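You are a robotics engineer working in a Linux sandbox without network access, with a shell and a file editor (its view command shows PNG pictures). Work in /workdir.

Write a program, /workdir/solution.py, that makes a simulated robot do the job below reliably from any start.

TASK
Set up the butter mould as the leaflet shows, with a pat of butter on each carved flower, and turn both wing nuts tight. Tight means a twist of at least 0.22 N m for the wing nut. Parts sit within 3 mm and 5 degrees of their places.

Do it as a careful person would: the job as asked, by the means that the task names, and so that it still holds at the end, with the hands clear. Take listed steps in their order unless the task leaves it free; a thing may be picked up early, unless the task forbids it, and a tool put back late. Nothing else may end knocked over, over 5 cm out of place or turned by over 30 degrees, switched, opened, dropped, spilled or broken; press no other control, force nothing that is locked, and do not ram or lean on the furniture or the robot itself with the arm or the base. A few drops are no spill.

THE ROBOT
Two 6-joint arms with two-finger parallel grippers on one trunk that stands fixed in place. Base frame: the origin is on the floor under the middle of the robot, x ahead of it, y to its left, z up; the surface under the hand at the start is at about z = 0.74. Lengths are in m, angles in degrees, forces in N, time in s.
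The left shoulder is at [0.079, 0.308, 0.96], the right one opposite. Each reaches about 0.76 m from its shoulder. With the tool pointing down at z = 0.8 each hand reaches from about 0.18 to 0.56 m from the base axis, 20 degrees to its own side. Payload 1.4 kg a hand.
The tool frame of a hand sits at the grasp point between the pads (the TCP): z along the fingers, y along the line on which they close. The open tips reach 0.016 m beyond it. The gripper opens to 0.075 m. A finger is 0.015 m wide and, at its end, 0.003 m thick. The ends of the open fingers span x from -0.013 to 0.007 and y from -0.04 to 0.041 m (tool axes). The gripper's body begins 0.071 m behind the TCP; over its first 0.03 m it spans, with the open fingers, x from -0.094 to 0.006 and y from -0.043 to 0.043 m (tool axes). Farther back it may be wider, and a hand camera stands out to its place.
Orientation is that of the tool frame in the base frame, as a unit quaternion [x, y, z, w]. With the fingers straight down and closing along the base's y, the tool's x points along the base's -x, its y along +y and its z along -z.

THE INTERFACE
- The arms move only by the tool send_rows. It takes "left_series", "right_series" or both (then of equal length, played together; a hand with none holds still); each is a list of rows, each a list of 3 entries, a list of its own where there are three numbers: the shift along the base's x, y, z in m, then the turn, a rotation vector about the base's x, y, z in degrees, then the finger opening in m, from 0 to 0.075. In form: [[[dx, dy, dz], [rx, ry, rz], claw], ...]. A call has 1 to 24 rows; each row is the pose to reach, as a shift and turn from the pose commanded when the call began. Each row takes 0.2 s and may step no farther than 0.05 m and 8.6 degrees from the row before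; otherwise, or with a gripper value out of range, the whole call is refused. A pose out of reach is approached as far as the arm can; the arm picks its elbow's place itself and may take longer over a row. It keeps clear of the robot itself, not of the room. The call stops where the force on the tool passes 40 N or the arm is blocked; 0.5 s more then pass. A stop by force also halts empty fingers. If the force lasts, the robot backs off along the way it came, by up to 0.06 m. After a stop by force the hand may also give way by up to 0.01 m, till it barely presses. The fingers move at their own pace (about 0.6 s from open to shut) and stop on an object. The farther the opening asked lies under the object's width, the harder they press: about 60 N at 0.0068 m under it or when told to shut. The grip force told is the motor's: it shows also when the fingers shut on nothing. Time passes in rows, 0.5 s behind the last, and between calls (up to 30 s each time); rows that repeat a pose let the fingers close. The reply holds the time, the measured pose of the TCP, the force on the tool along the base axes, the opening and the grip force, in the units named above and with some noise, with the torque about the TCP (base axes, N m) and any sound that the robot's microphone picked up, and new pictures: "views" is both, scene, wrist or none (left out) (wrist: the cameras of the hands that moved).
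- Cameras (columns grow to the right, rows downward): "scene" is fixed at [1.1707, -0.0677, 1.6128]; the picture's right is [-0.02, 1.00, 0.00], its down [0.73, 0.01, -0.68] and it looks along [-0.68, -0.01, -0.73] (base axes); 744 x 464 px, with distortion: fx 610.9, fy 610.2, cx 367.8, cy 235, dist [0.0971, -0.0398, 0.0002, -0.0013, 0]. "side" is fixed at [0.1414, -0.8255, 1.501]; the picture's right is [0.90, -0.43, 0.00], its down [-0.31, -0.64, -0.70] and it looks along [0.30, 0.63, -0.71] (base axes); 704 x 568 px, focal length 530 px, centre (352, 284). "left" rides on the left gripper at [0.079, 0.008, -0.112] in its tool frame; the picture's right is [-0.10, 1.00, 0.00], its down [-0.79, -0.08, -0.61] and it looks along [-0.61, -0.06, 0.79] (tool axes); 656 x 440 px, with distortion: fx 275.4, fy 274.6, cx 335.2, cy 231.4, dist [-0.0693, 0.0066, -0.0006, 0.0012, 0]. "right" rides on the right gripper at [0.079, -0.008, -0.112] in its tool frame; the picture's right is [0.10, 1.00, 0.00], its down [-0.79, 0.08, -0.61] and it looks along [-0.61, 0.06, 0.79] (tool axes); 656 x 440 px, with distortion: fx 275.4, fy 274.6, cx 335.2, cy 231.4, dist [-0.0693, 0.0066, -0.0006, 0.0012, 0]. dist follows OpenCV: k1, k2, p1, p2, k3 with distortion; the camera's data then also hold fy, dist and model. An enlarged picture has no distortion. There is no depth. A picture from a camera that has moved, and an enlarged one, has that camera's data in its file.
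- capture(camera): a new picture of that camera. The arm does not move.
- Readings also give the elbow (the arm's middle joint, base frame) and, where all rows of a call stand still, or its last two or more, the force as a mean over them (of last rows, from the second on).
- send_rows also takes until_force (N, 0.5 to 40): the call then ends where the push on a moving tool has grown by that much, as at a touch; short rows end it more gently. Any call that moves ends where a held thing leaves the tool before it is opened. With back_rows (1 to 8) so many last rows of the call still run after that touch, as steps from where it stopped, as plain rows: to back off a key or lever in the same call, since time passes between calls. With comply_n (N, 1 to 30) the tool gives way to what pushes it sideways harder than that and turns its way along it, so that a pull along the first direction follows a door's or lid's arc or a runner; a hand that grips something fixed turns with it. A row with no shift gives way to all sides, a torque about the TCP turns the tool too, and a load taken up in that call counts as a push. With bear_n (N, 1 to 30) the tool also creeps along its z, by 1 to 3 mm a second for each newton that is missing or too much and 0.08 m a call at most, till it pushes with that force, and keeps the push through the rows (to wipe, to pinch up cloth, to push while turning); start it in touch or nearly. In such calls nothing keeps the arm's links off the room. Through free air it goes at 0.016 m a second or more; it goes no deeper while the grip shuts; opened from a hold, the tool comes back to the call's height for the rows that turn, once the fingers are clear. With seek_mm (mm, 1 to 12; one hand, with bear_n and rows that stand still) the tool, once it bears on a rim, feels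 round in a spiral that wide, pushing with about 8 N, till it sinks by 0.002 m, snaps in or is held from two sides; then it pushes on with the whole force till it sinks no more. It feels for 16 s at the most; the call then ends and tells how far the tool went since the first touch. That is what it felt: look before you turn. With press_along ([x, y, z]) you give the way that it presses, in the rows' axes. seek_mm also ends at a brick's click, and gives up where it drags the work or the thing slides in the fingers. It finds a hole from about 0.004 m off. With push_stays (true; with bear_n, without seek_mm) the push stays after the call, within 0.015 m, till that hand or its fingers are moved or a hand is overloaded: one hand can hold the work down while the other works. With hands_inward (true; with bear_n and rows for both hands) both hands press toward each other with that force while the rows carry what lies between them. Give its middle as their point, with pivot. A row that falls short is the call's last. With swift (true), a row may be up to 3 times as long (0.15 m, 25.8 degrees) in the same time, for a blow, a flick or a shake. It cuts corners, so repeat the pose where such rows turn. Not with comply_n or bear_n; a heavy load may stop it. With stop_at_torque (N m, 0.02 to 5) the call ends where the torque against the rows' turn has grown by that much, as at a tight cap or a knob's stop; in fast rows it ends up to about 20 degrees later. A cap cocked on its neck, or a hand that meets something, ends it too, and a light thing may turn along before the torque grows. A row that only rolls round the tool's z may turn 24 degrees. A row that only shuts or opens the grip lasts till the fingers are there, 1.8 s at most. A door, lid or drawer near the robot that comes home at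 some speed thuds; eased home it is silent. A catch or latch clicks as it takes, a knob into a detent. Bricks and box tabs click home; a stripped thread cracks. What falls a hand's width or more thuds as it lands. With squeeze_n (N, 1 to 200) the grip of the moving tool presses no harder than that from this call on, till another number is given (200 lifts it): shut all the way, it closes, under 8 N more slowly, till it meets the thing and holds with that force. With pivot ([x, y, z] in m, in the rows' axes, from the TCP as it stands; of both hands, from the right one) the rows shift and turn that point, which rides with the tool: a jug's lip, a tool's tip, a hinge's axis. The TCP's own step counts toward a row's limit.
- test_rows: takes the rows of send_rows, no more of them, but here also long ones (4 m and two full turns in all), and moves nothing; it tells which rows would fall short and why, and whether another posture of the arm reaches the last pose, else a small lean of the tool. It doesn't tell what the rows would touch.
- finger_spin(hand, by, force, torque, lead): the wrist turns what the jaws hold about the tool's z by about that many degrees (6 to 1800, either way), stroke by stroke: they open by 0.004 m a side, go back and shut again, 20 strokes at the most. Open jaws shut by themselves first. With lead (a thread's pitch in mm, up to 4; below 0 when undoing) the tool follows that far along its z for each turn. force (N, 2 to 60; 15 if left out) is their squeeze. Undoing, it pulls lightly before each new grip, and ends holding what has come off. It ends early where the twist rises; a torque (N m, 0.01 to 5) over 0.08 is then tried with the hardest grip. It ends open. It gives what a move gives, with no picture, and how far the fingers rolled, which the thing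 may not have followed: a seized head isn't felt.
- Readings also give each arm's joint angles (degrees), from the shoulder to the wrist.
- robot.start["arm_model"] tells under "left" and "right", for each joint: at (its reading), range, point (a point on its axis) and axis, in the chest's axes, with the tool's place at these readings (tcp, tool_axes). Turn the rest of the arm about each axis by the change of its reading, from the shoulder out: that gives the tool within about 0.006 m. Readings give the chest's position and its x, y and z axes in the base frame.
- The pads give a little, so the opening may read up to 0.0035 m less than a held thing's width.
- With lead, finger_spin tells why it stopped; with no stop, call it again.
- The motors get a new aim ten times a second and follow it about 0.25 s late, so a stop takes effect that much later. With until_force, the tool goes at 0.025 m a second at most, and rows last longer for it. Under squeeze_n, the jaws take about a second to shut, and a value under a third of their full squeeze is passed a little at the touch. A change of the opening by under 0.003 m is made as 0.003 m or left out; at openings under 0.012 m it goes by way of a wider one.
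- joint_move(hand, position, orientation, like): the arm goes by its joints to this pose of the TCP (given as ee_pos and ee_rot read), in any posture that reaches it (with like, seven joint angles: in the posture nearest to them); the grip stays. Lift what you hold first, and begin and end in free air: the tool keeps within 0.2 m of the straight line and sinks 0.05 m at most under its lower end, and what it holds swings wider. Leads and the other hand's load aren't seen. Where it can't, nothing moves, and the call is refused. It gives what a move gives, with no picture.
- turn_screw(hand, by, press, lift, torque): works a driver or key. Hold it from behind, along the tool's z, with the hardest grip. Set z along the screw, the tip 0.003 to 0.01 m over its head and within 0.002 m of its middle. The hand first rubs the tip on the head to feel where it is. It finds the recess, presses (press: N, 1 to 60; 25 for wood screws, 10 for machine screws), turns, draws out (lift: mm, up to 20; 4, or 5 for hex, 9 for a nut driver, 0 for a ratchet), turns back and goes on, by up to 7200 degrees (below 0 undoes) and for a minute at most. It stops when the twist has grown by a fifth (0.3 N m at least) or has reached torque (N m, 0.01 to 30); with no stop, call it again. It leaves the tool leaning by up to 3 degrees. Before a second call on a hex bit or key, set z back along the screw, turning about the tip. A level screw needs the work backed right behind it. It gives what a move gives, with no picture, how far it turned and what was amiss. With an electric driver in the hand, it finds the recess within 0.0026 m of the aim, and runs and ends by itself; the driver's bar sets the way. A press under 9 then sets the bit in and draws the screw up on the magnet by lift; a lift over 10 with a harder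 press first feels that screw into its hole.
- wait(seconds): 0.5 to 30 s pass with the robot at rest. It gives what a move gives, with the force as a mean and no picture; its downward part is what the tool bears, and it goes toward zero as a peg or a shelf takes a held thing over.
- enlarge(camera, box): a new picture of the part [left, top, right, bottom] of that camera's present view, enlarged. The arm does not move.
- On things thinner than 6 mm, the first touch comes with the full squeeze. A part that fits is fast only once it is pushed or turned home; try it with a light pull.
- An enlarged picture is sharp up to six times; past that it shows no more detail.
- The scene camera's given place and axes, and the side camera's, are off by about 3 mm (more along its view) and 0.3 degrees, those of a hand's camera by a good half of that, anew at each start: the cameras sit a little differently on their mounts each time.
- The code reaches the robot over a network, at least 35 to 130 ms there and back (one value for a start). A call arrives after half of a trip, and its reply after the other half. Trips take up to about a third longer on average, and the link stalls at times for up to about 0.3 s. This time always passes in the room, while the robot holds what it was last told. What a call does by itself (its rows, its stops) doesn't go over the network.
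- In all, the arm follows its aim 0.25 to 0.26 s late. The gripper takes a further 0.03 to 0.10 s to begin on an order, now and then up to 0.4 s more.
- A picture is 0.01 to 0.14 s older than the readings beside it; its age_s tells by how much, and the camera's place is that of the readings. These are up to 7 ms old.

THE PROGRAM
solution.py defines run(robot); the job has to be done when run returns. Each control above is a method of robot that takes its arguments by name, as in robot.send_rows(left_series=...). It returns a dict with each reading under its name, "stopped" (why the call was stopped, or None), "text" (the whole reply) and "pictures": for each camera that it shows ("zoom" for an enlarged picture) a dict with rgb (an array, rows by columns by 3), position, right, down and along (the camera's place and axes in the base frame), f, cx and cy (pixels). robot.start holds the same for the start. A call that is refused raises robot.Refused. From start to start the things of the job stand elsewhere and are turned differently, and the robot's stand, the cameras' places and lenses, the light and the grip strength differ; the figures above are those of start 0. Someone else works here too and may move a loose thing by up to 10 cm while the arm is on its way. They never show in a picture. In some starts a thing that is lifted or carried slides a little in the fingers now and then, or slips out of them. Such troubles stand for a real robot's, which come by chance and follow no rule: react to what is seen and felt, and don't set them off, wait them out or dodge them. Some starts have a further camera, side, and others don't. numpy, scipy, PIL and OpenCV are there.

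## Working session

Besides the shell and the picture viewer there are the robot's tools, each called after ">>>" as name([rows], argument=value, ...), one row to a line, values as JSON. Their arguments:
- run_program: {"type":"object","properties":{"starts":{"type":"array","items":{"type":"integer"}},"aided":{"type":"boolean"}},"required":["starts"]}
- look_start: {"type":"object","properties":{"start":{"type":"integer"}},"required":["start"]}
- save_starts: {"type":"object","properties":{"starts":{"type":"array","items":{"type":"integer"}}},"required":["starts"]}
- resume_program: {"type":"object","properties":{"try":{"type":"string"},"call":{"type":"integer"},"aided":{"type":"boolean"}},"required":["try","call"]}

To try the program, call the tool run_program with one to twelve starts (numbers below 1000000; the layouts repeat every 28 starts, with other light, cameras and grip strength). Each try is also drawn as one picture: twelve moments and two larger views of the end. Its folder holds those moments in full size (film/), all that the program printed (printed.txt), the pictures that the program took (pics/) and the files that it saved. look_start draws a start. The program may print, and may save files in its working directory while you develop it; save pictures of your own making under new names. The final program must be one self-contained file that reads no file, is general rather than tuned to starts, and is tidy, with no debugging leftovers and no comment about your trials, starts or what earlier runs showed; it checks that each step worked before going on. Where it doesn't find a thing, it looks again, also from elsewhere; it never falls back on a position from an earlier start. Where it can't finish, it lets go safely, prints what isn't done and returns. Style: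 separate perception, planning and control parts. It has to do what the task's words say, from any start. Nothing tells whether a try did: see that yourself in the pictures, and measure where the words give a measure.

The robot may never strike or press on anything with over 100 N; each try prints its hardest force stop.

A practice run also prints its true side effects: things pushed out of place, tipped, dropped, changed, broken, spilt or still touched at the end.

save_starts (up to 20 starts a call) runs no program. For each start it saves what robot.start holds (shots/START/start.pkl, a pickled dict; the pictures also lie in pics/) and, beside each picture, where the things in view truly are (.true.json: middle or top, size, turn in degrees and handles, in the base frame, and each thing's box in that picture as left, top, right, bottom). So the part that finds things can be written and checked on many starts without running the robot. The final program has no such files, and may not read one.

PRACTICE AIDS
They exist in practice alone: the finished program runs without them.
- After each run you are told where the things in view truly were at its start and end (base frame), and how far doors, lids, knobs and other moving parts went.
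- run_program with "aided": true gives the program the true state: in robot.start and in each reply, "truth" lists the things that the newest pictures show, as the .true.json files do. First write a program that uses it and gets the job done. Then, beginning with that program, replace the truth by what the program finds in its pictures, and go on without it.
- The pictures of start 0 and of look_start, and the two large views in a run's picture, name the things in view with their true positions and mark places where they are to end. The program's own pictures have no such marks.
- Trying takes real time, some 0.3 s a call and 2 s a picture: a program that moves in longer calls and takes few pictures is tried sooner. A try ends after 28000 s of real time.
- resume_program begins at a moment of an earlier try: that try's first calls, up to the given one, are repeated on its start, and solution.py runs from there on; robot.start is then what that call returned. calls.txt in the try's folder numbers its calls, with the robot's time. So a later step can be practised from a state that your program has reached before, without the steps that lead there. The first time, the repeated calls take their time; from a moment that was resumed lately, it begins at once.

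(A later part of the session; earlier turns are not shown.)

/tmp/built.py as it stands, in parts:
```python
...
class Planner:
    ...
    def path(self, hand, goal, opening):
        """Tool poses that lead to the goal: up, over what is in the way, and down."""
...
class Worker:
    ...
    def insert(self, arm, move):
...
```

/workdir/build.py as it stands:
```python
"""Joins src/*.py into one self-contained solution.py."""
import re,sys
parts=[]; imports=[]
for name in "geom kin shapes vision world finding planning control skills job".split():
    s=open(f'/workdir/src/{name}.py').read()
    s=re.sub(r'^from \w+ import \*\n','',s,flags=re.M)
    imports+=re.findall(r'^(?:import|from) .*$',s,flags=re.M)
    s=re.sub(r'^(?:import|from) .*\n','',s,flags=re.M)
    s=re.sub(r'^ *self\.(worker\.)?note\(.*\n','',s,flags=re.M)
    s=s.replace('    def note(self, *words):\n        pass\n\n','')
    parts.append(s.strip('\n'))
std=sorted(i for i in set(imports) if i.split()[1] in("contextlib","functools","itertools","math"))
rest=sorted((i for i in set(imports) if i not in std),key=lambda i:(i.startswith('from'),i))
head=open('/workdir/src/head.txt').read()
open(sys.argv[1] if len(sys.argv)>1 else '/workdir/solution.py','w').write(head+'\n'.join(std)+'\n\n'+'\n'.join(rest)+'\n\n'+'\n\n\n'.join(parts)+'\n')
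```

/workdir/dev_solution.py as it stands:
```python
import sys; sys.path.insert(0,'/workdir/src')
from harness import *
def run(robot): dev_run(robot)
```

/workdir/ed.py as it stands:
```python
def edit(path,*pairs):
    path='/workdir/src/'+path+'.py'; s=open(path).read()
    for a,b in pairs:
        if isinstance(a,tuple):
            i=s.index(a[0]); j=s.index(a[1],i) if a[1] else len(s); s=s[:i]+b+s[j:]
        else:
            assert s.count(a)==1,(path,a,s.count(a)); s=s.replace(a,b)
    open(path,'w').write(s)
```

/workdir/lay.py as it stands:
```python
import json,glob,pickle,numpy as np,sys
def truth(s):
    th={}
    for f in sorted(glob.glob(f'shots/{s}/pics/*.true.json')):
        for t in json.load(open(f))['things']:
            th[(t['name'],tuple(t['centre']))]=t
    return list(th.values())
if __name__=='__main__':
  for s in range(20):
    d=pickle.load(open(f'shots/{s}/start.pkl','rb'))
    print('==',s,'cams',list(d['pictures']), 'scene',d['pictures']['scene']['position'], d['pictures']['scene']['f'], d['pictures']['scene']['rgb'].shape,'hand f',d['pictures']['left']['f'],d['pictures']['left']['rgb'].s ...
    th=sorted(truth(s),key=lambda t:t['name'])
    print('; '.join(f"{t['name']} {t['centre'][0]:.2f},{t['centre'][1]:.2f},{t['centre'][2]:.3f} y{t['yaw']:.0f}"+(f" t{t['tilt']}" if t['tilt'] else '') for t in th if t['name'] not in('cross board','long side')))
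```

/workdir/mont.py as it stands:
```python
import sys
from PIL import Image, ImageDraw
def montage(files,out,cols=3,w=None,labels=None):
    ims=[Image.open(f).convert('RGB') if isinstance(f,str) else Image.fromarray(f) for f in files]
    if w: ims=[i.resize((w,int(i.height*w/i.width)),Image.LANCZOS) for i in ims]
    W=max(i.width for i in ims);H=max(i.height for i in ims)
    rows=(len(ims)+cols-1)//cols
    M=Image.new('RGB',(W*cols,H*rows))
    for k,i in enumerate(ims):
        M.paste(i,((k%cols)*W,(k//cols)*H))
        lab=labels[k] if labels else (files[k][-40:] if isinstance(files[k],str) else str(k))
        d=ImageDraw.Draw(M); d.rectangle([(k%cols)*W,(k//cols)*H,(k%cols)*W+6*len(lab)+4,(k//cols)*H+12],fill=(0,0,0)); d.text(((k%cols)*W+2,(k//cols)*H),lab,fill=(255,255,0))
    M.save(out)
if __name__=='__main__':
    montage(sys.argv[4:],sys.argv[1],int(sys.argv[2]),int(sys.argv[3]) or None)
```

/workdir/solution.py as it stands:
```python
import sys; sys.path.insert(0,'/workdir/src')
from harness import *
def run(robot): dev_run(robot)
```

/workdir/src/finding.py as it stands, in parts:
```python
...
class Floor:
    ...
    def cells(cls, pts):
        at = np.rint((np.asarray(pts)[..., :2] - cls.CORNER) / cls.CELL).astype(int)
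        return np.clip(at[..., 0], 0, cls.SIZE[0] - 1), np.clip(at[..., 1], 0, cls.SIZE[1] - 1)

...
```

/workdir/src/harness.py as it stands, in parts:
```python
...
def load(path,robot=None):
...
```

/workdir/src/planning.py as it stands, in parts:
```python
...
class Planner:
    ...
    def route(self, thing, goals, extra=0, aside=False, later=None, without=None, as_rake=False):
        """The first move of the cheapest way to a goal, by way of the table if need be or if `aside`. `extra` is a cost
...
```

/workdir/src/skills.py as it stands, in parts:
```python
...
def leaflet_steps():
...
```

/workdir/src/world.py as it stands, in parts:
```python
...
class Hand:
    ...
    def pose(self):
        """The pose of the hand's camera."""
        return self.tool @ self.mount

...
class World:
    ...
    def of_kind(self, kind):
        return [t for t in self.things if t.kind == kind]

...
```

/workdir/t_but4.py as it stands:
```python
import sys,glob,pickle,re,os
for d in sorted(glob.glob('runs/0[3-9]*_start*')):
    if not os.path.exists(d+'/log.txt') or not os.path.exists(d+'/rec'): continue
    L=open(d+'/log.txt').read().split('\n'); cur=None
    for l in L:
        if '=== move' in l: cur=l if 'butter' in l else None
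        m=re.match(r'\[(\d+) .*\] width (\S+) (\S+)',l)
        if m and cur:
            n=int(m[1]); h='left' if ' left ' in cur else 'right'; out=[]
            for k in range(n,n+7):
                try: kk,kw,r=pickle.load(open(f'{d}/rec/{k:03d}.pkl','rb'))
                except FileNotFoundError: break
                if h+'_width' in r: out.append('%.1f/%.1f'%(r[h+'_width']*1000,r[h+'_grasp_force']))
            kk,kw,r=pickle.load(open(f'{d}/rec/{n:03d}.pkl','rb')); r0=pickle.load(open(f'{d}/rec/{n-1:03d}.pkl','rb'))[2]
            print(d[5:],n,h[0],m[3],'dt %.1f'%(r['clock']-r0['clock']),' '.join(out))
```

```bash
cd /workdir; python - <<'EOF'
from ed import edit
edit('job',("[3 * (sides * hand.kin.foot[1] < 0) + 3 * (sides","[4 * (sides * hand.kin.foot[1] < 0) + 15 * (sides"))
EOF
(python t_plan.py 0 1 2 3 4 5 6 7 8 9 > /tmp/p1.txt 2>&1 &  python t_plan.py 10 11 12 13 14 15 16 17 18 19 > /tmp/p2.txt 2>&1; wait); cat /tmp/p1.txt /tmp/p2.txt | sed 's/BASE[^)]*)/B/; s/picklean[^]]*]//g' | cut -c1-230
```

```text
0 ~prl(20,0.0) ~prr(9,0.0) ~cal!(54,0.2) ~wir_!(35,8.4) ~wir(-9,0.2) ~wir_(29,7.9) ~wir(-9,0.0) B ..............8s
1 ~wir_!(47,0.0) ~wir(40,0.0) ~cal!(48,0.2) ~wir(-9,0.0) B caR29:1.2 caL40:2.8 .....buL40:0.8 .....~wir(0,0.0) ~wil(20,0.1) .7s
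2 ~prr(9,0.0) ~cal!(48,0.0) ~wil(-19,0.0) ~wil(20,0.0) ~wil(20,0.0) ~wil(0,0.0) ~wir(40,0.0) ~wil(40,0.0) B ..............7s
3 ~wir(-9,0.0) ~wir(-9,0.0) B .caL20:0.8 ....crL29:1.0 ....prR0:0.9 ..3s
4 ~prl(20,0.0) ~wil_!(-11,0.0) ~wil(-9,0.0) B .~car(40,0.0) .....~crl(9,0.0) ..buR20:0.7 ....~wil(-19,0.0) .9s
5 ~wir(40,0.0) ~wil_(-9,0.0) ~wil(-9,0.0) B ...........prL29:1.5 ..5s
6 ~prr(9,0.0) ~wil(-9,0.0) ~wil(29,0.0) ~wil(40,0.0) B caR29:1.1 ~cal(40,0.2) .............5s
7 ~prl(9,0.0) ~prr(9,0.0) ~wil(-9,0.0) ~wir(-19,0.0) ~wil(20,0.0) B .~cal(39,0.0) .....crL40:1.5 ...prR40:0.7 ...5s
8 ~prr(20,0.0) ~wil_(29,0.0) ~wil(-9,0.2) ~wir_(40,0.0) ~wir(-9,0.0) B caL20:1.0 ~car(40,0.0) .............5s
9 RAKE wi r c3.7  ~wir(40,0.0) ~wil(-19,0.0) B ..........prL40:0.9 ...4s
10 ~wil(-19,0.0) ~wir(-9,0.1) ~car!(54,0.1) B ..............3s
11 ~wil_(15,0.0) ~wir(48,0.0) ~cal!(48,13.1) ~wil(-9,0.2) ~wil(20,0.0) B .caL20:1.7 ........prR40:0.8 ...5s
12 ~prr(-19,0.1) ~wir(-9,0.0) ~wil(-29,0.0) B .~car(40,0.0) .loL-9:0.7 .....buR40:2.5 .prL40:0.8 ..wiL0:0.6 4s
13 ~prr(20,0.0) ~wir_(15,0.0) ~wil_(15,0.0) ~wil(-9,0.0) ~wir(-9,0.2) B caR40:1.7 RAKE ca l c11.9  caL29:2.4 ........prR40:1.0 ...3s
14 ~wil(40,0.1) ~wir_(40,0.0) ~wir(-9,0.0) ~wil(20,0.0) B .caL20:1.2 ........prR40:1.2 ...5s
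15 ~prr(9,0.0) ~wil(40,0.0) ~wir(40,0.1) RAKE ca l c4.5  B .caL47:2.6 ............6s
16 ~wir(-9,0.0) ~wir(-19,0.0) ~wir(40,0.0) B ......crL40:1.4 ...~prr(20,0.4) RAKE pr r c4.5  prR40:1.0 ...7s
17 ~wir_(15,0.0) ~wil(40,0.0) ~wil(20,0.0) ~wir(-9,0.0) B ~cal!(41,0.0) ~cal(29,0.0) caL40:1.5 ~prr(20,0.0) RAKE ca r c5.1  caR40:2.1 ............7s
18 ~prr(29,0.0) ~wil(40,0.0) RAKE ca l c4.4  ~wir_(48,7.8) ~wir(-9,0.0) B caR29:1.1 RAKE ca l c4.0  ~cal!(27,0.0) caL20:1.2 ....crL29:0.9 buR29:1.6 ..prR49:1.2 ..wiR0:0.6 7s
19 ~wil_(-9,0.0) ~wil(-9,0.0) ~wil(0,0.0) ~wil_(-19,0.0) ~wil(-9,0.0) B caL40:1.6 ~car(40,0.0) .......buR20:1.3 ....wiR0:0.7 6s
```

```bash
cd /workdir; python - <<'EOF'
from ed import edit
edit('job',
(('            nuts = [t.pose[1, 3] for t in self.world.of_kind("wing nut") if not t.base]','        move = self.planner.route(thing, [where @ raised'),
'''            self.nuts = self.nuts or sorted(self.world.of_kind("wing nut"), key=lambda t: t.pose[1, 3])
            astray = (sides > 0) != self.nuts.index(thing)
            extra = [4 * (sides * hand.kin.foot[1] < 0) + 15 * astray * (len(seats) > 1) for hand in self.planner.hands]
'''),
("self.steps, self.move = leaflet_steps(), None","self.steps, self.move, self.nuts = leaflet_steps(), None, []"))
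edit('harness',("    if job.move: job.move.__dict__","    job.__dict__.setdefault('nuts',[])\n    if job.move: job.move.__dict__"))
EOF
(python t_plan.py 0 1 2 3 4 5 6 7 8 9 > /tmp/p1.txt 2>&1 &  python t_plan.py 10 11 12 13 14 15 16 17 18 19 > /tmp/p2.txt 2>&1; wait); cat /tmp/p1.txt /tmp/p2.txt | sed 's/BASE[^)]*)/B/; s/picklean[^]]*]//g' | cut -c1-230
```

```text
0 ~prl(20,0.0) ~prr(9,0.0) ~cal!(54,0.2) ~wir_!(35,8.4) ~wir(-9,0.2) ~wir_(29,7.9) ~wir(-9,0.0) B ..............9s
1 ~wir_!(47,0.0) ~wir(40,0.0) ~cal!(48,0.2) ~wir(-9,0.0) B caR29:1.2 caL40:2.8 .....buL40:0.8 .....~wir(0,0.0) ~wil(20,0.1) .11s
2 ~prr(9,0.0) ~cal!(48,0.0) ~wil(-19,0.0) ~wil(29,0.0) B ..............6s
3 ~wir(-9,0.0) ~wir(-9,0.0) B .caL20:0.8 ....crL29:1.0 ....prR0:0.9 ..5s
4 ~prl(20,0.0) ~wil_!(-11,0.0) ~wil(-9,0.0) B .~car(40,0.0) .....~crl(9,0.0) ..buR20:0.7 ....~wil(-19,0.0) .15s
5 ~wir(40,0.0) ~wil_(-9,0.0) ~wil(-9,0.0) B ...........prL29:1.5 ..6s
6 ~prr(9,0.0) ~wil(-9,0.0) ~wil(29,0.0) ~wil(40,0.0) B caR29:1.1 ~cal(40,0.2) .............8s
7 ~prl(9,0.0) ~prr(9,0.0) ~wil(-9,0.0) ~wir(-19,0.0) ~wil(20,0.0) B .~cal(39,0.0) .....crL40:1.5 ...prR40:0.7 ...7s
8 ~prr(20,0.0) ~wil_(29,0.0) ~wil(-9,0.2) ~wir_(40,0.0) ~wir(-9,0.0) B caL20:1.0 ~car(40,0.0) .............8s
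9 RAKE wi r c3.7  ~wir(40,0.0) ~wil(-19,0.0) B ..........prL40:0.9 ...6s
10 ~wil(-19,0.0) ~wir(-9,0.1) ~car!(54,0.1) B ..............5s
11 ~wil_(15,0.0) ~wir(48,0.0) ~cal!(48,13.1) ~wil(-9,0.2) ~wil(20,0.0) B .caL20:1.7 ........prR40:0.8 ...8s
12 ~prr(-19,0.1) ~wir(-9,0.0) ~wil(-29,0.0) B .~car(40,0.0) .loL-9:0.7 .....buR40:2.5 .prL40:0.8 ..wiL0:0.6 6s
13 ~prr(20,0.0) ~wir_(15,0.0) ~wil_(15,0.0) ~wil(-9,0.0) ~wir(-9,0.2) B caR40:1.7 RAKE ca l c11.9  caL29:2.4 ........prR40:1.0 ...5s
14 ~wil(40,0.1) ~wir_(40,0.0) ~wir(-9,0.0) ~wil(20,0.0) B .caL20:1.2 ........prR40:1.2 ...7s
15 ~prr(9,0.0) ~wil(40,0.0) ~wir(40,0.1) RAKE ca l c4.5  B .caL47:2.6 ............10s
16 ~wir(-9,0.0) ~wir(-19,0.0) ~wir(40,0.0) B ......crL40:1.4 ...~prr(20,0.4) RAKE pr r c4.5  prR40:1.0 ...11s
17 ~wir_(15,0.0) ~wil(40,0.0) ~wil(20,0.0) ~wir(-9,0.0) B ~cal!(41,0.0) ~cal(29,0.0) caL40:1.5 ~prr(20,0.0) RAKE ca r c5.1  caR40:2.1 ............10s
18 ~prr(29,0.0) ~wil(40,0.0) RAKE ca l c4.4  ~wir_(48,7.8) ~wir(-9,0.0) B caR29:1.1 RAKE ca l c4.0  ~cal!(27,0.0) caL20:1.2 ....crL29:0.9 buR29:1.6 ..prR49:1.2 ..wiR0:0.6 8s
19 ~wil_(-9,0.0) ~wil(-9,0.0) ~wil_(-19,0.0) ~wil(-19,0.0) B caL40:1.6 ~car(40,0.0) .......buR20:1.3 ....wiR0:1.4 10s
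```

```bash
cd /workdir; ls runs | sed -n '/^0[3-9]/p' | xargs; cp dev_solution.py solution.py; df -h /workdir | tail -1; du -sh runs; cat sumlog.sh
```

```text
030_start3 031_start3 032_start3 033_start3 034_start0 034_start1 034_start2 034_start3 034_start4 034_start5 035_start15 035_start16 035_start2 035_start9 037_start4 038_start0 038_start1 038_start10 038_start11 038_start13 038_start15 038_start16 038_start17 038_start18 038_start6 038_start7 038_start9 039_start0 039_start11 039_start17 039_start5 040_start0 041_start0 041_start4 042_start13 042_start16 042_start18 042_start4 043_start18 044_start18 045_start18 046_start18 047_start18 048_start18 049_start18 050_start18 051_start18 052_start18 053_start18 054_start18 055_start18 056_start18 057_start18 058_start18 059_start13 059_start15 059_start18 059_start4 060_start15 061_start13 061_start18 061_start19 061_start4
/dev/vda        252G   18G   64G  22% /
15G	runs
#!/bin/bash
# usage: sumlog.sh 042
for d in runs/$1_*; do echo "== $d $(grep CK $d/log.txt | tail -1)"; awk '/=== move/{m=$0} /TROUBLE|STUCK|CRASH|thud|out of reach|spot|STOP.*force|blocked/{if(m!=""){print m; m=""}; print}' $d/log.txt | cut -c1-${2:-170} | head -${3:-30}; done
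```

>>> run_program(starts=[29,30,40,43], aided=true)

```text
start 29: the program ran to its end; ended at 1267 s after 466 calls; force stops 0; side effects: none; picture: runs/062_start29/film.png
truly, at the start (base frame, m): mould base middle [0.537, 0.208, 0.8], turned -97.0 degrees; long side middle [0.375, 0.525, 0.776], turned -6.0 degrees; long side middle [0.37, 0.475, 0.776], turned -6.0 degrees; cross board middle [0.364, 0.426, 0.773], turned -6.0 degrees; cross board middle [0.359, 0.376, 0.773], turned -6.0 degrees; cross board middle [0.353, 0.326, 0.773], turned -6.0 degrees; carved plate middle [0.692, 0.458, 0.746], turned -97.0 degrees; butter pat middle [0.449, -0.141, 0.762], turned -19.0 degrees; pressing block middle [0.591, 0.421, 0.756], turned 87.0 degrees; carved plate middle [0.559, -0.165, 0.746], turned -73.0 degrees; butter pat middle [0.421, -0.222, 0.762], turned -19.0 degrees; pressing block middle [0.531, -0.346, 0.756], turned 23.0 degrees; press bar middle [0.298, -0.175, 0.747], turned -84.0 degrees; wing nut middle [0.309, 0.233, 0.749], turned -83.0 degrees; wing nut middle [0.497, -0.036, 0.749], turned 0.0 degrees; butter slate middle [0.435, -0.182, 0.744], turned -109.0 degrees
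truly, at the end (base frame, m): mould base middle [0.389, 0.091, 0.8], turned -82.0 degrees; long side middle [0.418, 0.095, 0.786], turned -82.0 degrees; long side middle [0.36, 0.086, 0.786], turned -82.0 degrees; cross board middle [0.389, 0.091, 0.789], turned 8.0 degrees; cross board middle [0.401, 0.013, 0.789], turned 8.0 degrees; cross board middle [0.378, 0.168, 0.789], turned 8.0 degrees; carved plate middle [0.383, 0.129, 0.77], turned -82.0 degrees; butter pat middle [0.393, 0.05, 0.79], turned 98.0 degrees; pressing block middle [0.384, 0.129, 0.82], turned 98.0 degrees; carved plate middle [0.394, 0.052, 0.77], turned -81.0 degrees; butter pat middle [0.385, 0.131, 0.79], turned -82.0 degrees; pressing block middle [0.395, 0.053, 0.82], turned 98.0 degrees; press bar middle [0.389, 0.091, 0.844], turned -82.0 degrees; wing nut middle [0.371, 0.207, 0.862], turned 58.0 degrees; wing nut middle [0.406, -0.026, 0.862], turned -65.0 degrees; board stand middle [0.364, 0.425, 0.75], turned -96.0 degrees
calls 466 troubles 0 [] The mould is set up and both wing nuts are tight.

start 30: the program ran to its end; ended at 1213 s after 459 calls; force stops 0; side effects: none; picture: runs/062_start30/film.png
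truly, at the start (base frame, m): mould base middle [0.384, 0.16, 0.8], turned 9.0 degrees; long side middle [0.34, 0.54, 0.776], turned 1.0 degrees; long side middle [0.341, 0.49, 0.776], turned 1.0 degrees; cross board middle [0.341, 0.44, 0.773], turned 1.0 degrees; cross board middle [0.342, 0.39, 0.773], turned 1.0 degrees; cross board middle [0.343, 0.34, 0.773], turned 1.0 degrees; carved plate middle [0.65, 0.5, 0.746], turned 153.0 degrees; butter pat middle [0.46, -0.018, 0.762], turned 3.0 degrees; pressing block middle [0.488, 0.392, 0.756], turned -153.0 degrees; carved plate middle [0.538, -0.295, 0.746], turned -170.0 degrees; butter pat middle [0.464, -0.104, 0.762], turned 3.0 degrees; pressing block middle [0.398, -0.228, 0.756], turned 81.0 degrees; press bar middle [0.29, -0.144, 0.747], turned -77.0 degrees; wing nut middle [0.242, 0.315, 0.749], turned 54.0 degrees; wing nut middle [0.471, 0.295, 0.749], turned -84.0 degrees; board stand middle [0.341, 0.44, 0.75], turned -89.0 degrees
truly, at the end (base frame, m): mould base middle [0.31, 0.024, 0.8], turned 83.0 degrees; long side middle [0.339, 0.021, 0.786], turned -97.0 degrees; long side middle [0.281, 0.027, 0.786], turned -97.0 degrees; cross board middle [0.31, 0.024, 0.789], turned -7.0 degrees; cross board middle [0.301, -0.054, 0.789], turned -7.0 degrees; cross board middle [0.32, 0.101, 0.789], turned -7.0 degrees; carved plate middle [0.315, 0.063, 0.77], turned 83.0 degrees; butter pat middle [0.316, 0.063, 0.79], turned 83.0 degrees; pressing block middle [0.306, -0.015, 0.82], turned -97.0 degrees; carved plate middle [0.306, -0.015, 0.77], turned -97.0 degrees; butter pat middle [0.307, -0.017, 0.79], turned 83.0 degrees; pressing block middle [0.315, 0.062, 0.82], turned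 83.0 degrees; press bar middle [0.31, 0.025, 0.844], turned 83.0 degrees; wing nut middle [0.324, 0.141, 0.862], turned -134.0 degrees; wing nut middle [0.296, -0.093, 0.862], turned 116.0 degrees; little fir middle [0.33, -0.44, 0.767], turned -90.0 degrees
calls 459 troubles 0 [] The mould is set up and both wing nuts are tight.

start 40: the program ran to its end; ended at 1197 s after 441 calls; force stops 0; side effects: none; picture: runs/062_start40/film.png
truly, at the start (base frame, m): mould base middle [0.483, 0.112, 0.8], turned 96.0 degrees; long side middle [0.31, 0.359, 0.776], turned 0.0 degrees; long side middle [0.31, 0.309, 0.776], turned 0.0 degrees; cross board middle [0.311, 0.259, 0.773], turned 0.0 degrees; cross board middle [0.311, 0.209, 0.773], turned 0.0 degrees; cross board middle [0.312, 0.159, 0.773], turned 0.0 degrees; carved plate middle [0.55, 0.358, 0.746], turned -59.0 degrees; butter pat middle [0.326, -0.2, 0.762], turned -3.0 degrees; pressing block middle [0.648, 0.235, 0.756], turned -160.0 degrees; carved plate middle [0.651, -0.409, 0.746], turned -20.0 degrees; butter pat middle [0.322, -0.286, 0.762], turned -3.0 degrees; pressing block middle [0.527, -0.339, 0.756], turned -168.0 degrees; press bar middle [0.223, -0.317, 0.747], turned -85.0 degrees; wing nut middle [0.422, -0.275, 0.749], turned 133.0 degrees; wing nut middle [0.277, 0.094, 0.749], turned 88.0 degrees; board stand middle [0.311, 0.259, 0.75], turned -90.0 degrees
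truly, at the end (base frame, m): mould base middle [0.42, 0.024, 0.8], turned 72.0 degrees; long side middle [0.448, 0.015, 0.786], turned 72.0 degrees; long side middle [0.393, 0.033, 0.786], turned -108.0 degrees; cross board middle [0.446, 0.098, 0.789], turned -18.0 degrees; cross board middle [0.397, -0.05, 0.789], turned -18.0 degrees; cross board middle [0.421, 0.024, 0.789], turned -18.0 degrees; carved plate middle [0.408, -0.012, 0.77], turned -108.0 degrees; butter pat middle [0.409, -0.015, 0.79], turned 72.0 degrees; pressing block middle [0.434, 0.061, 0.82], turned -108.0 degrees; carved plate middle [0.433, 0.061, 0.77], turned 72.0 degrees; butter pat middle [0.433, 0.063, 0.79], turned -108.0 degrees; pressing block middle [0.409, -0.013, 0.82], turned -108.0 degrees; press bar middle [0.421, 0.024, 0.844], turned -108.0 degrees; wing nut middle [0.383, -0.088, 0.862], turned 112.0 degrees; wing nut middle [0.458, 0.137, 0.862], turned 26.0 degrees; little fir middle [0.33, -0.64, 0.767], turned -90.0 degrees
calls 441 troubles 0 [] The mould is set up and both wing nuts are tight.

start 43: the program ran to its end; ended at 1333 s after 513 calls; force stops 0; side effects: none; picture: runs/062_start43/film.png
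truly, at the start (base frame, m): mould base middle [0.464, 0.136, 0.8], turned 177.0 degrees; long side middle [0.382, 0.449, 0.776], turned -18.0 degrees; long side middle [0.366, 0.401, 0.776], turned -18.0 degrees; cross board middle [0.351, 0.353, 0.773], turned -18.0 degrees; cross board middle [0.336, 0.306, 0.773], turned -18.0 degrees; cross board middle [0.321, 0.258, 0.773], turned -18.0 degrees; carved plate middle [0.726, 0.36, 0.746], turned 50.0 degrees; butter pat middle [0.384, -0.232, 0.762], turned 7.0 degrees; pressing block middle [0.594, 0.311, 0.756], turned 127.0 degrees; carved plate middle [0.567, -0.336, 0.746], turned -64.0 degrees; butter pat middle [0.394, -0.317, 0.762], turned 7.0 degrees; pressing block middle [0.495, -0.118, 0.756], turned 158.0 degrees; press bar middle [0.295, -0.221, 0.747], turned -88.0 degrees; wing nut middle [0.49, -0.044, 0.749], turned -96.0 degrees; wing nut middle [0.413, -0.116, 0.749], turned -148.0 degrees; little fir middle [0.38, -0.59, 0.767], turned -90.0 degrees
truly, at the end (base frame, m): mould base middle [0.37, 0.014, 0.8], turned -86.0 degrees; long side middle [0.399, 0.016, 0.786], turned -86.0 degrees; long side middle [0.341, 0.012, 0.786], turned -86.0 degrees; cross board middle [0.37, 0.014, 0.789], turned 4.0 degrees; cross board middle [0.375, -0.064, 0.789], turned 4.0 degrees; cross board middle [0.364, 0.091, 0.789], turned 4.0 degrees; carved plate middle [0.367, 0.053, 0.77], turned 94.0 degrees; butter pat middle [0.366, 0.053, 0.79], turned 93.0 degrees; pressing block middle [0.366, 0.053, 0.82], turned 94.0 degrees; carved plate middle [0.373, -0.025, 0.77], turned 94.0 degrees; butter pat middle [0.372, -0.027, 0.79], turned 94.0 degrees; pressing block middle [0.372, -0.025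, 0.82], turned 94.0 degrees; press bar middle [0.369, 0.014, 0.844], turned 94.0 degrees; wing nut middle [0.361, 0.132, 0.862], turned -129.0 degrees; wing nut middle [0.379, -0.103, 0.862], turned 104.0 degrees; board stand middle [0.351, 0.353, 0.75], turned -108.0 degrees
calls 513 troubles 0 [] The mould is set up and both wing nuts are tight.
```

```bash
cd /workdir; ./sumlog.sh 062; grep -h "tap" runs/062*/log.txt | cut -c1-160; python t_but4.py | grep ^062; tail -n 12 runs/062_start29/printed.txt | cut -c1-400; ls runs/062_start29
```

```text
== runs/062_start29 CK 463 2695s real 198s cpu
== runs/062_start30 CK 458 2615s real 185s cpu
== runs/062_start40 CK 440 2587s real 195s cpu
== runs/062_start43 CK 512 2808s real 198s cpu
[45 161s] === move press bar left cost 4.5 lean 45 w 28 [299.1 -218.2 740.1] -> [701.1 376.3 879.6] True 
[73 225s] spot carved plate was [614.9 417.1 739.7] ('q 1.00 share 1.00', '[622.5 411.1 739.6]', 65, 0) [([0.627, 0.404, 0.746], 65.0, 0), ([0.567, -0.336, 0.746], -64.0,
[205 541s] tap (0.22376820177060955, 46.0) (np.float64(2.6632229622514103e-05), np.float64(-1.208496798651705e-05))
[224 582s] tap (0.9787234042553191, 47.0) (np.float64(0.0008713835577372417), np.float64(-0.0014264842643197677))
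[192 494s] tap (0.0, 0.0) (np.float64(8.733266552889835e-05), np.float64(-3.876468276727714e-06))
[211 531s] tap (0.0, 0.0) (np.float64(8.040064055206408e-05), np.float64(1.7285704169499564e-06))
[181 475s] tap (0.9679631358278984, 33.0) (np.float64(0.0005745152752643784), np.float64(-0.0013395298671951617))
[198 508s] tap (0.9850983573270585, 31.0) (np.float64(0.0002979142979715674), np.float64(0.0007755463016417342))
[249 621s] tap (0.0, 0.0) (np.float64(0.00011274774065776066), np.float64(-3.180692745938348e-06))
[269 665s] tap (1.0, 13.0) (np.float64(0.00022218815893036356), np.float64(0.0001328467484526288))
062_start29 192 r 44.0 dt 2.2 42.5/2.8 42.5/2.5 42.5/3.3 42.5/3.0 42.5/3.8 42.5/2.9
062_start29 212 r 64.0 dt 1.5 61.0/4.7 61.0/4.6 61.0/4.6 61.0/4.7 61.0/4.6 61.0/4.2
062_start30 180 r 44.0 dt 2.2 42.6/2.8 42.6/2.9 42.6/2.7 42.6/2.9 42.6/2.9 42.6/2.3
062_start30 198 r 44.0 dt 2.2 42.1/3.6 42.1/4.2 42.1/3.8 42.1/3.9 42.1/4.5 42.1/4.0
062_start40 169 r 44.0 dt 2.8 41.6/6.2 41.6/5.8 41.6/6.2 41.6/6.1 41.6/6.2 41.6/6.4
062_start40 185 r 64.0 dt 2.0 61.9/3.0 61.9/2.8 62.1/2.3 62.1/2.0 62.1/2.8 62.1/2.6
062_start43 237 r 44.0 dt 1.9 42.6/2.9 42.6/3.2 42.6/2.9 42.6/3.0 42.6/2.8 42.6/2.5
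062_start43 256 r 44.0 dt 1.8 42.3/4.1 42.3/3.9 42.3/4.0 42.3/4.5 42.3/5.0 42.3/4.5
calls 466 troubles 0 [] The mould is set up and both wing nuts are tight.
calls.txt
ck
film
film.png
log.txt
ov
pics
printed.txt
rec
solution.py
start.pkl
```

```bash
cd /workdir; cat > t_open.py <<'EOF'
import pickle,glob,numpy as np
for d in sorted(glob.glob('runs/062_*')):
    out=[];prev={}
    for f in sorted(glob.glob(d+'/rec/*.pkl'))[:330]:
        k,kw,r=pickle.load(open(f,'rb'))
        if k!='send_rows': continue
        for h in('left','right'):
            if h+'_series' in kw:
                o=kw[h+'_series'][-1][2]
                if 0.005<o<0.074 and prev.get(h)==o and r[h+'_grasp_force']<1.5: out.append((o*1000,(r[h+'_width']-o)*1000,r[h+'_grasp_force']))
                prev[h]=o
    out=np.array(out); print(d,len(out),np.percentile(out[:,1],[0,10,50,90,100]).round(2),np.percentile(out[:,2],[50,90,100]).round(2))
EOF
python t_open.py; sed -n '/^\[20[3-9] /p' runs/062_start29/log.txt | cut -c1-170; python mont.py /tmp/a.png 3 600 runs/062_start29/ov/205.jpg runs/062_start29/ov/207.jpg runs/062_start30/ov/192.jpg
```

```text
runs/062_start29 84 [-1.5  -0.47  0.    0.5   0.6 ] [0.1 0.1 0.2]
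runs/062_start30 80 [-1.3  -0.31 -0.    0.21  0.4 ] [0.   0.11 0.2 ]
runs/062_start40 75 [-1.5  -0.74  0.    0.2   0.4 ] [0.1 0.2 0.2]
runs/062_start43 111 [-1.5 -0.5  0.   0.3  0.4] [0.  0.1 0.2]
[205 541s] glance butte 0.33/27 base 0.91/628 | bad: ['butte']
[205 541s] glance butte 0.22/46 base 0.91/628 | bad: ['butte']
[205 541s] tap (0.22376820177060955, 46.0) (np.float64(2.6632229622514103e-05), np.float64(-1.208496798651705e-05))
[207 548s] placed [0.9 -0.0 -1.9] [-0.2 -0.1 -0.2]
[207 548s] === move butter pat right cost 1.9 lean 40 w 64 [419.1 -219.1 747.3] -> [377.0 131.8 799.2] True 
[209 555s] look r butte 0.92/101 | bad: ['slate']
```

View /tmp/a.png

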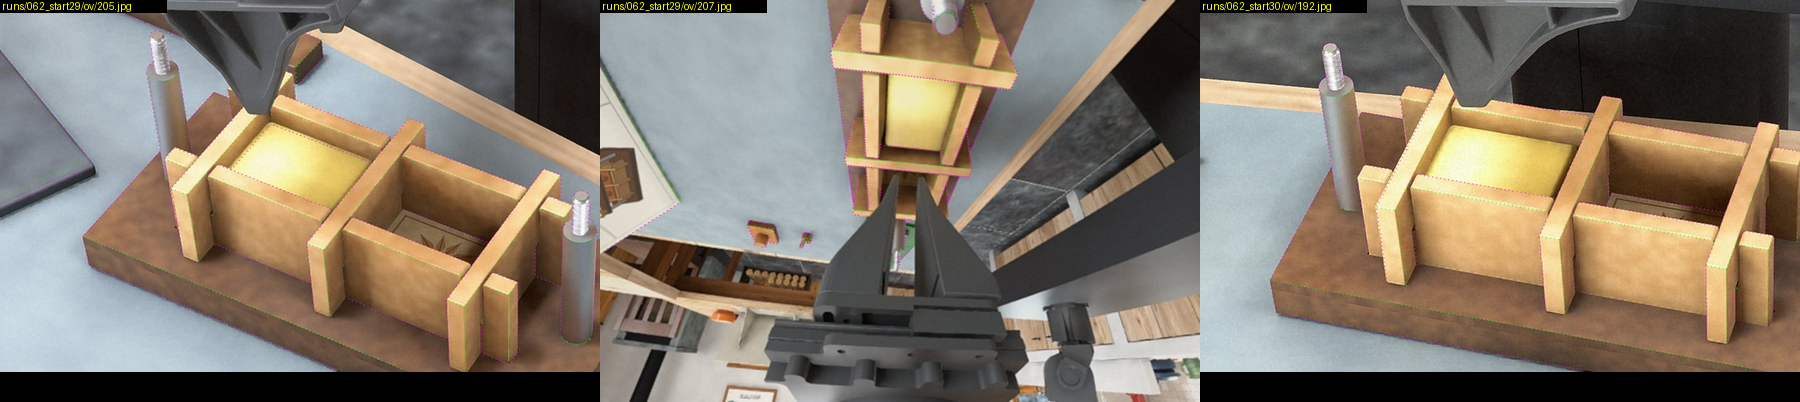

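```bash
cd /workdir; for d in runs/0{39,42,59,61,62}_*; do echo "${d:5}: $(grep -h TROUBLE $d/log.txt | sed 's/.*TROUBLE //' | cut -c1-48 | sort | uniq -c | tr -s ' ' | tr '\n' ';')"; done; grep -h -B1 -A3 "not where it should be" runs/0{39,42,59,61}_*/log.txt | grep -E "spot|TROUBLE" | cut -c1-230 | head -30
```

```text
039_start0:  1 stopped in row 5 (right hand): the held thing le; 2 the press bar does not sit right;
039_start11:  3 stopped in row 1 (left hand): the held thing lef; 2 the wing nut does not come tight;
039_start17: 
039_start5:  3 stopped in row 1 (left hand): the held thing lef; 1 stopped in row 4 (left hand): the held thing lef; 3 the grip on the wing nut failed; 1 the press bar does not go in; 11 the press bar does not sit right; 3 the wing nut is not where it should be;
042_start13:  2 the part has left the fingers; 2 the wing nut is not where it should be;
042_start16:  1 stopped in row 13 (right hand): the arm was bloc; 1 the base is not where it should be;
042_start18:  1 stopped in row 17 (left hand): the arm was block; 1 the hand does not get to the carved plate; 1 the part has left the fingers;
042_start4:  2 stopped in row 1 (left hand): the arm was blocke; 1 the base is not where it should be; 1 the wing nut is not where it should be;
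059_start13:  2 the part has left the fingers;
059_start15:  1 the carved plate is not where it should be; 1 the part has left the fingers;
059_start18:  1 the base is not where it should be;
059_start4:  1 a pose is out of reach; 27 the wing nut is not where it should be;
061_start13:  1 stopped in row 4 (left hand): the held thing lef; 1 the grip on the wing nut failed;
061_start18:  1 the carved plate is not where it should be; 1 the part has left the fingers;
061_start19:  1 stopped in row 6 (left hand): the held thing lef; 4 the long side is not where it should be; 1 the part has left the fingers;
061_start4:  1 a pose is out of reach; 1 stopped in row 18 (left hand): the arm was block; 1 stopped in row 19 (left hand): the arm was block; 1 the pressing block does not go in; 1 the wing nut is not where it should be;
062_start29: 
062_start30: 
062_start40: 
062_start43: 
[57] TROUBLE the wing nut is not where it should be
[60 171s] spot wing nut was [491.4 448.6 748.3] ('q 0.88 share 1.00', '[487.3 451.8 749.0]', 75, 90) [([0.485, -0.437, 0.751], -20.0, 0), ([0.5, 0.45, 0.749], 76.0, 90)]
[88] TROUBLE the wing nut is not where it should be
[91 240s] spot wing nut was [547.7 446.9 748.2] ('q 0.91 share 1.00', '[529.2 423.4 749.0]', 80, 90) [([0.485, -0.437, 0.751], -20.0, 0), ([0.54, 0.424, 0.749], 83.0, 90)]
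[109] TROUBLE the wing nut is not where it should be
[112 294s] spot wing nut was [539.1 435.4 748.3] ('q 0.85 share 1.00', '[547.4 442.3 749.0]', 27, 90) [([0.485, -0.437, 0.751], -20.0, 0), ([0.551, 0.435, 0.749], 30.0, 90)]
[90] TROUBLE the wing nut is not where it should be
[93 275s] spot wing nut was [401.3 240.7 740.0] ('q 0.81 share 1.00', '[417.3 237.4 740.0]', 75, 0) [([0.423, 0.234, 0.748], 74.0, 122), ([0.43, -0.579, 0.751], 23.0, 0)]
[95] TROUBLE the wing nut is not where it should be
[98 288s] spot wing nut was [417.3 237.4 740.0] ('q 0.58 share 1.00', '[417.8 237.0 740.0]', 75, 0) [([0.423, 0.234, 0.748], 74.0, 122), ([0.43, -0.579, 0.751], 23.0, 0)]
[99 292s] spot wing nut was [417.1 237.4 740.0] ('q 0.53 share 1.00', '[406.7 242.3 749.0]', 63, 90) [([0.423, 0.234, 0.748], 74.0, 122), ([0.43, -0.579, 0.751], 23.0, 0)]
[67] TROUBLE the base is not where it should be
[23] TROUBLE the wing nut is not where it should be
[26 108s] spot wing nut was [209.6 355.5 749.0] None [([0.187, 0.318, 0.748], 150.0, 122), ([0.183, 0.486, 0.749], 72.0, 90)]
[48] TROUBLE the base is not where it should be
[52 171s] spot base was [437.1 72.0 740.0] None [([0.371, 0.197, 0.8], -176.0, 0)]
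[103] TROUBLE the carved plate is not where it should be
[106 279s] spot carved plate was [571.7 -329.4 739.7] ('q 1.00 share 1.00', '[585.8 -279.9 740.1]', 119, 0) [([0.669, 0.385, 0.746], 65.0, 0), ([0.582, -0.286, 0.746], -62.0, 0)]
[346] TROUBLE the base is not where it should be
[348 800s] spot base was [372.2 82.9 740.4] None [([0.366, 0.09, 0.8], -90.0, 0)]
[349 803s] spot base was [372.3 83.2 740.4] None [([0.366, 0.09, 0.8], -90.0, 0)]
[350 807s] spot base was [372.4 83.3 740.3] None [([0.366, 0.09, 0.8], -90.0, 0)]
[22] TROUBLE the wing nut is not where it should be
[26 90s] spot wing nut was [209.3 355.7 749.1] ('q 0.98 share 0.64', '[209.0 356.3 749.0]', 173, 90) [([0.214, 0.365, 0.749], 174.0, 90), ([0.183, 0.486, 0.749], 72.0, 90)]
[29] TROUBLE the wing nut is not where it should be
[33 103s] spot wing nut was [209.1 356.2 748.9] ('q 1.00 share 0.66', '[209.2 356.4 748.9]', 174, 90) [([0.214, 0.365, 0.749], 174.0, 90), ([0.183, 0.486, 0.749], 72.0, 90)]
[36] TROUBLE the wing nut is not where it should be
[40 115s] spot wing nut was [209.1 356.2 748.9] ('q 0.99 share 0.62', '[208.9 356.4 749.0]', 173, 90) [([0.214, 0.365, 0.749], 174.0, 90), ([0.183, 0.486, 0.749], 72.0, 90)]
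[43] TROUBLE the wing nut is not where it should be
[47 128s] spot wing nut was [209.1 356.2 749.0] ('q 0.96 share 0.67', '[209.4 356.4 749.0]', 174, 90) [([0.214, 0.365, 0.749], 174.0, 90), ([0.183, 0.486, 0.749], 72.0, 90)]
```

```bash
cd /workdir; python - <<'EOF'
from ed import edit
edit('world',("return self.squeeze < 1.0","return self.squeeze < 0.7"))
edit('finding',('''        cv2.fillConvexPoly(image, cv2.convexHull(np.column_stack(cls.cells(pts)[::-1]).astype(np.int32)), float(value))
''','''        if len(pts):
            cv2.fillConvexPoly(image, cv2.convexHull(np.column_stack(cls.cells(pts)[::-1]).astype(np.int32)), float(value))
'''))
EOF
sed -n 265,300p src/finding.py; python build.py /tmp/built.py; wc /tmp/built.py; python -m pyflakes /tmp/built.py 2>&1 | head; python -c "import sys; sys.path.insert(0,'/tmp'); import built"; grep -n "note" /tmp/built.py
```

```text
        body = Body(sighting.looks.shape, sighting.pose)
        return not any(inside(sighting.centre, t) or inside(t.centre, body) for t in self.world.known
                       if t.kind not in ("board stand", "slate"))

    def adopt(self, sighting, shift_mm):
        thing = Thing(sighting.looks.shape, sighting.pose)
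        loose = thing.kind in ("base", "butter pat")
        self.found[thing] = sighting.looks
        return self.world.add(thing, spread((shift_mm, shift_mm, 1.5 if loose else 0.2), (0.3, 0.6 if loose else 0.3, 5)))

    def recognise(self, view, camera):
        """Finds known things in a view whose camera may be well off, and corrects the camera by them."""
        view.pose = camera.pose
        picture, pairs, found = self.read(view), [], []
        for looks in {looks for t, looks in self.found.items() if view.inside(view.project(t.centre)[0], -20)}:
            for s in looks.find(picture, []):
                twin = min(self.world.of_kind(looks.shape.name), key=lambda t: norm(t.centre - s.centre))
                if s.quality > 0.55 and s.share > 0.8:
                    pairs.append((norm(twin.centre - s.centre) - 0.1 * s.quality, twin, view.project(s.centre)[0]))
        for _, twin, pixel in sorted(pairs, key=lambda row: row[0]):
            if twin not in found and self.world.sight(view, camera, twin, pixel):
                found.append(twin)
        return found

    def take_in(self, view, camera):
        """Fits what is known to the view and adds what it shows beyond doubt."""
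        known = self.recognise(view, camera)
        self.world.observe(view, camera, known if len(known) < 3 else None)
        picture = self.read(view)
        for looks in self.missing():
            for sighting in looks.find(picture, self.world.things):
                if sighting.quality > 0.72 and sighting.share > 0.8 and looks in self.missing() and self.is_new(sighting):
                    self.world.observe(view, camera, [self.adopt(sighting, 25)], rough=False)
                elif sighting.quality > 0.35:
                    self.sightings.append(sighting)
        self.pictures.append(picture)
  2911  18214 149083 /tmp/built.py
python3.13: No module named pyflakes
2863:        """Takes note of what has left the fingers, and gets the hands clear."""
```

>>> run_program(starts=[19,4,34,36], aided=true)

```text
start 19: the program ran to its end; ended at 1196 s after 488 calls; force stops 0; side effects: none; picture: runs/063_start19/film.png
truly, at the start (base frame, m): mould base middle [0.408, 0.063, 0.8], turned 150.0 degrees; long side middle [0.397, 0.495, 0.776], turned 12.0 degrees; long side middle [0.408, 0.446, 0.776], turned 12.0 degrees; cross board middle [0.418, 0.397, 0.773], turned 12.0 degrees; cross board middle [0.429, 0.348, 0.773], turned 12.0 degrees; cross board middle [0.439, 0.3, 0.773], turned 12.0 degrees; carved plate middle [0.656, 0.388, 0.746], turned -96.0 degrees; butter pat middle [0.275, -0.141, 0.762], turned 21.0 degrees; pressing block middle [0.574, 0.254, 0.756], turned 81.0 degrees; carved plate middle [0.648, -0.225, 0.746], turned -180.0 degrees; butter pat middle [0.306, -0.222, 0.762], turned 21.0 degrees; pressing block middle [0.468, -0.163, 0.756], turned 175.0 degrees; press bar middle [0.449, -0.379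, 0.747], turned -168.0 degrees; wing nut middle [0.236, 0.304, 0.749], turned -111.0 degrees; wing nut middle [0.27, 0.232, 0.749], turned -65.0 degrees; butter slate middle [0.291, -0.181, 0.744], turned -69.0 degrees
truly, at the end (base frame, m): mould base middle [0.389, 0.052, 0.8], turned 106.0 degrees; long side middle [0.416, 0.061, 0.786], turned -74.0 degrees; long side middle [0.361, 0.044, 0.786], turned -74.0 degrees; cross board middle [0.389, 0.052, 0.789], turned 16.0 degrees; cross board middle [0.411, -0.022, 0.789], turned 16.0 degrees; cross board middle [0.367, 0.127, 0.789], turned 16.0 degrees; carved plate middle [0.4, 0.015, 0.77], turned -73.0 degrees; butter pat middle [0.399, 0.015, 0.79], turned 107.0 degrees; pressing block middle [0.377, 0.09, 0.82], turned 106.0 degrees; carved plate middle [0.378, 0.09, 0.77], turned -74.0 degrees; butter pat middle [0.38, 0.089, 0.79], turned -74.0 degrees; pressing block middle [0.4, 0.016, 0.82], turned -74.0 degrees; press bar middle [0.389, 0.052, 0.844], turned -74.0 degrees; wing nut middle [0.355, 0.165, 0.862], turned 52.0 degrees; wing nut middle [0.422, -0.061, 0.862], turned 115.0 degrees; little fir middle [0.33, -0.54, 0.767], turned -90.0 degrees
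calls 488 troubles 0 [] The mould is set up and both wing nuts are tight.

start 4: the program ran to its end; ended at 514 s after 202 calls; force stops 0; side effects: bm butter1 broken; picture: runs/063_start4/film.png
truly, at the start (base frame, m): mould base middle [0.371, 0.197, 0.8], turned -176.0 degrees; long side middle [0.285, 0.645, 0.776], turned 0.0 degrees; long side middle [0.285, 0.595, 0.776], turned 0.0 degrees; cross board middle [0.285, 0.545, 0.773], turned 0.0 degrees; cross board middle [0.285, 0.495, 0.773], turned 0.0 degrees; cross board middle [0.285, 0.445, 0.773], turned 0.0 degrees; carved plate middle [0.446, 0.403, 0.746], turned -159.0 degrees; butter pat middle [0.302, -0.029, 0.762], turned 1.0 degrees; pressing block middle [0.427, 0.504, 0.756], turned -49.0 degrees; carved plate middle [0.628, -0.12, 0.746], turned 30.0 degrees; butter pat middle [0.304, -0.115, 0.762], turned 1.0 degrees; pressing block middle [0.48, 0.039, 0.756], turned 157.0 degrees; press bar middle [0.363, -0.244, 0.747], turned -23.0 degrees; wing nut middle [0.214, 0.365, 0.749], turned 174.0 degrees; wing nut middle [0.183, 0.486, 0.749], turned 72.0 degrees; butter slate middle [0.303, -0.072, 0.744], turned -89.0 degrees
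truly, at the end (base frame, m): mould base middle [0.431, 0.029, 0.8], turned -83.0 degrees; long side middle [0.46, 0.033, 0.786], turned -83.0 degrees; long side middle [0.402, 0.026, 0.786], turned -83.0 degrees; cross board middle [0.431, 0.029, 0.789], turned 7.0 degrees; cross board middle [0.44, -0.048, 0.789], turned 7.0 degrees; cross board middle [0.422, 0.107, 0.789], turned 7.0 degrees; carved plate middle [0.435, -0.01, 0.77], turned 97.0 degrees; butter pat middle [0.302, -0.029, 0.762], turned 1.0 degrees; pressing block middle [0.427, 0.504, 0.756], turned -49.0 degrees; carved plate middle [0.426, 0.068, 0.77], turned 97.0 degrees; butter pat middle [0.434, -0.007, 0.807], turned -83.0 degrees; pressing block middle [0.323, 0.338, 0.756], turned 100.0 degrees; press bar middle [0.363, -0.244, 0.747], turned -23.0 degrees; wing nut middle [0.301, -0.323, 0.751], turned 40.0 degrees; wing nut middle [0.183, 0.486, 0.749], turned 72.0 degrees; little fir middle [0.28, -0.465, 0.767], turned -90.0 degrees
calls 202 troubles 1 ['STUCK there is no way to fetch a butter pat'] Not done: butter pat, butter pat, pressing block, pressing block, press bar, wing nut, wing nut

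start 34: the program ran to its end; ended at 1248 s after 509 calls; force stops 0; side effects: none; picture: runs/063_start34/film.png
truly, at the start (base frame, m): mould base middle [0.516, 0.102, 0.8], turned -87.0 degrees; long side middle [0.361, 0.48, 0.776], turned -3.0 degrees; long side middle [0.358, 0.43, 0.776], turned -3.0 degrees; cross board middle [0.356, 0.38, 0.773], turned -3.0 degrees; cross board middle [0.354, 0.33, 0.773], turned -3.0 degrees; cross board middle [0.351, 0.28, 0.773], turned -3.0 degrees; carved plate middle [0.668, 0.41, 0.746], turned -168.0 degrees; butter pat middle [0.392, -0.158, 0.762], turned 5.0 degrees; pressing block middle [0.544, 0.325, 0.756], turned -148.0 degrees; carved plate middle [0.592, -0.308, 0.746], turned 120.0 degrees; butter pat middle [0.399, -0.243, 0.762], turned 5.0 degrees; pressing block middle [0.363, 0.061, 0.756], turned -97.0 degrees; press bar middle [0.513, -0.318, 0.747], turned 91.0 degrees; wing nut middle [0.29, 0.046, 0.749], turned 113.0 degrees; wing nut middle [0.343, 0.155, 0.749], turned -172.0 degrees; board stand middle [0.356, 0.38, 0.75], turned -93.0 degrees
truly, at the end (base frame, m): mould base middle [0.386, 0.07, 0.8], turned -91.0 degrees; long side middle [0.415, 0.069, 0.786], turned -91.0 degrees; long side middle [0.358, 0.07, 0.786], turned -91.0 degrees; cross board middle [0.387, 0.07, 0.789], turned -1.0 degrees; cross board middle [0.385, -0.008, 0.789], turned -1.0 degrees; cross board middle [0.388, 0.148, 0.789], turned -1.0 degrees; carved plate middle [0.388, 0.109, 0.77], turned 89.0 degrees; butter pat middle [0.387, 0.029, 0.79], turned 88.0 degrees; pressing block middle [0.386, 0.03, 0.82], turned 89.0 degrees; carved plate middle [0.385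, 0.031, 0.77], turned -92.0 degrees; butter pat middle [0.388, 0.111, 0.79], turned 89.0 degrees; pressing block middle [0.387, 0.109, 0.82], turned -92.0 degrees; press bar middle [0.386, 0.069, 0.844], turned -91.0 degrees; wing nut middle [0.383, -0.048, 0.862], turned -68.0 degrees; wing nut middle [0.389, 0.188, 0.862], turned 55.0 degrees; little fir middle [0.38, -0.54, 0.767], turned -90.0 degrees
calls 509 troubles 1 [] The mould is set up and both wing nuts are tight.

start 36: the program ran to its end; ended at 1184 s after 472 calls; force stops 0; side effects: none; picture: runs/063_start36/film.png
truly, at the start (base frame, m): mould base middle [0.542, 0.108, 0.8], turned 80.0 degrees; long side middle [0.369, 0.459, 0.776], turned 0.0 degrees; long side middle [0.369, 0.409, 0.776], turned 0.0 degrees; cross board middle [0.369, 0.359, 0.773], turned 0.0 degrees; cross board middle [0.369, 0.309, 0.773], turned 0.0 degrees; cross board middle [0.369, 0.259, 0.773], turned 0.0 degrees; carved plate middle [0.579, 0.384, 0.746], turned -72.0 degrees; butter pat middle [0.392, -0.228, 0.762], turned -4.0 degrees; pressing block middle [0.373, 0.05, 0.756], turned -65.0 degrees; carved plate middle [0.646, -0.333, 0.746], turned -172.0 degrees; butter pat middle [0.386, -0.314, 0.762], turned -4.0 degrees; pressing block middle [0.491, -0.091, 0.756], turned 104.0 degrees; press bar middle [0.287, -0.305, 0.747], turned -91.0 degrees; wing nut middle [0.404, -0.053, 0.749], turned 71.0 degrees; wing nut middle [0.591, -0.102, 0.749], turned 91.0 degrees; little fir middle [0.38, -0.59, 0.767], turned -90.0 degrees
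truly, at the end (base frame, m): mould base middle [0.362, 0.019, 0.8], turned 88.0 degrees; long side middle [0.391, 0.019, 0.786], turned -92.0 degrees; long side middle [0.333, 0.02, 0.786], turned -92.0 degrees; cross board middle [0.362, 0.019, 0.789], turned -2.0 degrees; cross board middle [0.36, -0.058, 0.789], turned -2.0 degrees; cross board middle [0.365, 0.098, 0.789], turned -2.0 degrees; carved plate middle [0.364, 0.058, 0.77], turned -92.0 degrees; butter pat middle [0.363, -0.019, 0.79], turned 88.0 degrees; pressing block middle [0.361, -0.02, 0.82], turned -92.0 degrees; carved plate middle [0.361, -0.019, 0.77], turned -92.0 degrees; butter pat middle [0.365, 0.056, 0.79], turned 88.0 degrees; pressing block middle [0.364, 0.06, 0.82], turned 88.0 degrees; press bar middle [0.363, 0.02, 0.844], turned -92.0 degrees; wing nut middle [0.366, 0.137, 0.862], turned -136.0 degrees; wing nut middle [0.358, -0.099, 0.862], turned -62.0 degrees; board stand middle [0.369, 0.359, 0.75], turned -90.0 degrees
calls 472 troubles 0 [] The mould is set up and both wing nuts are tight.
```

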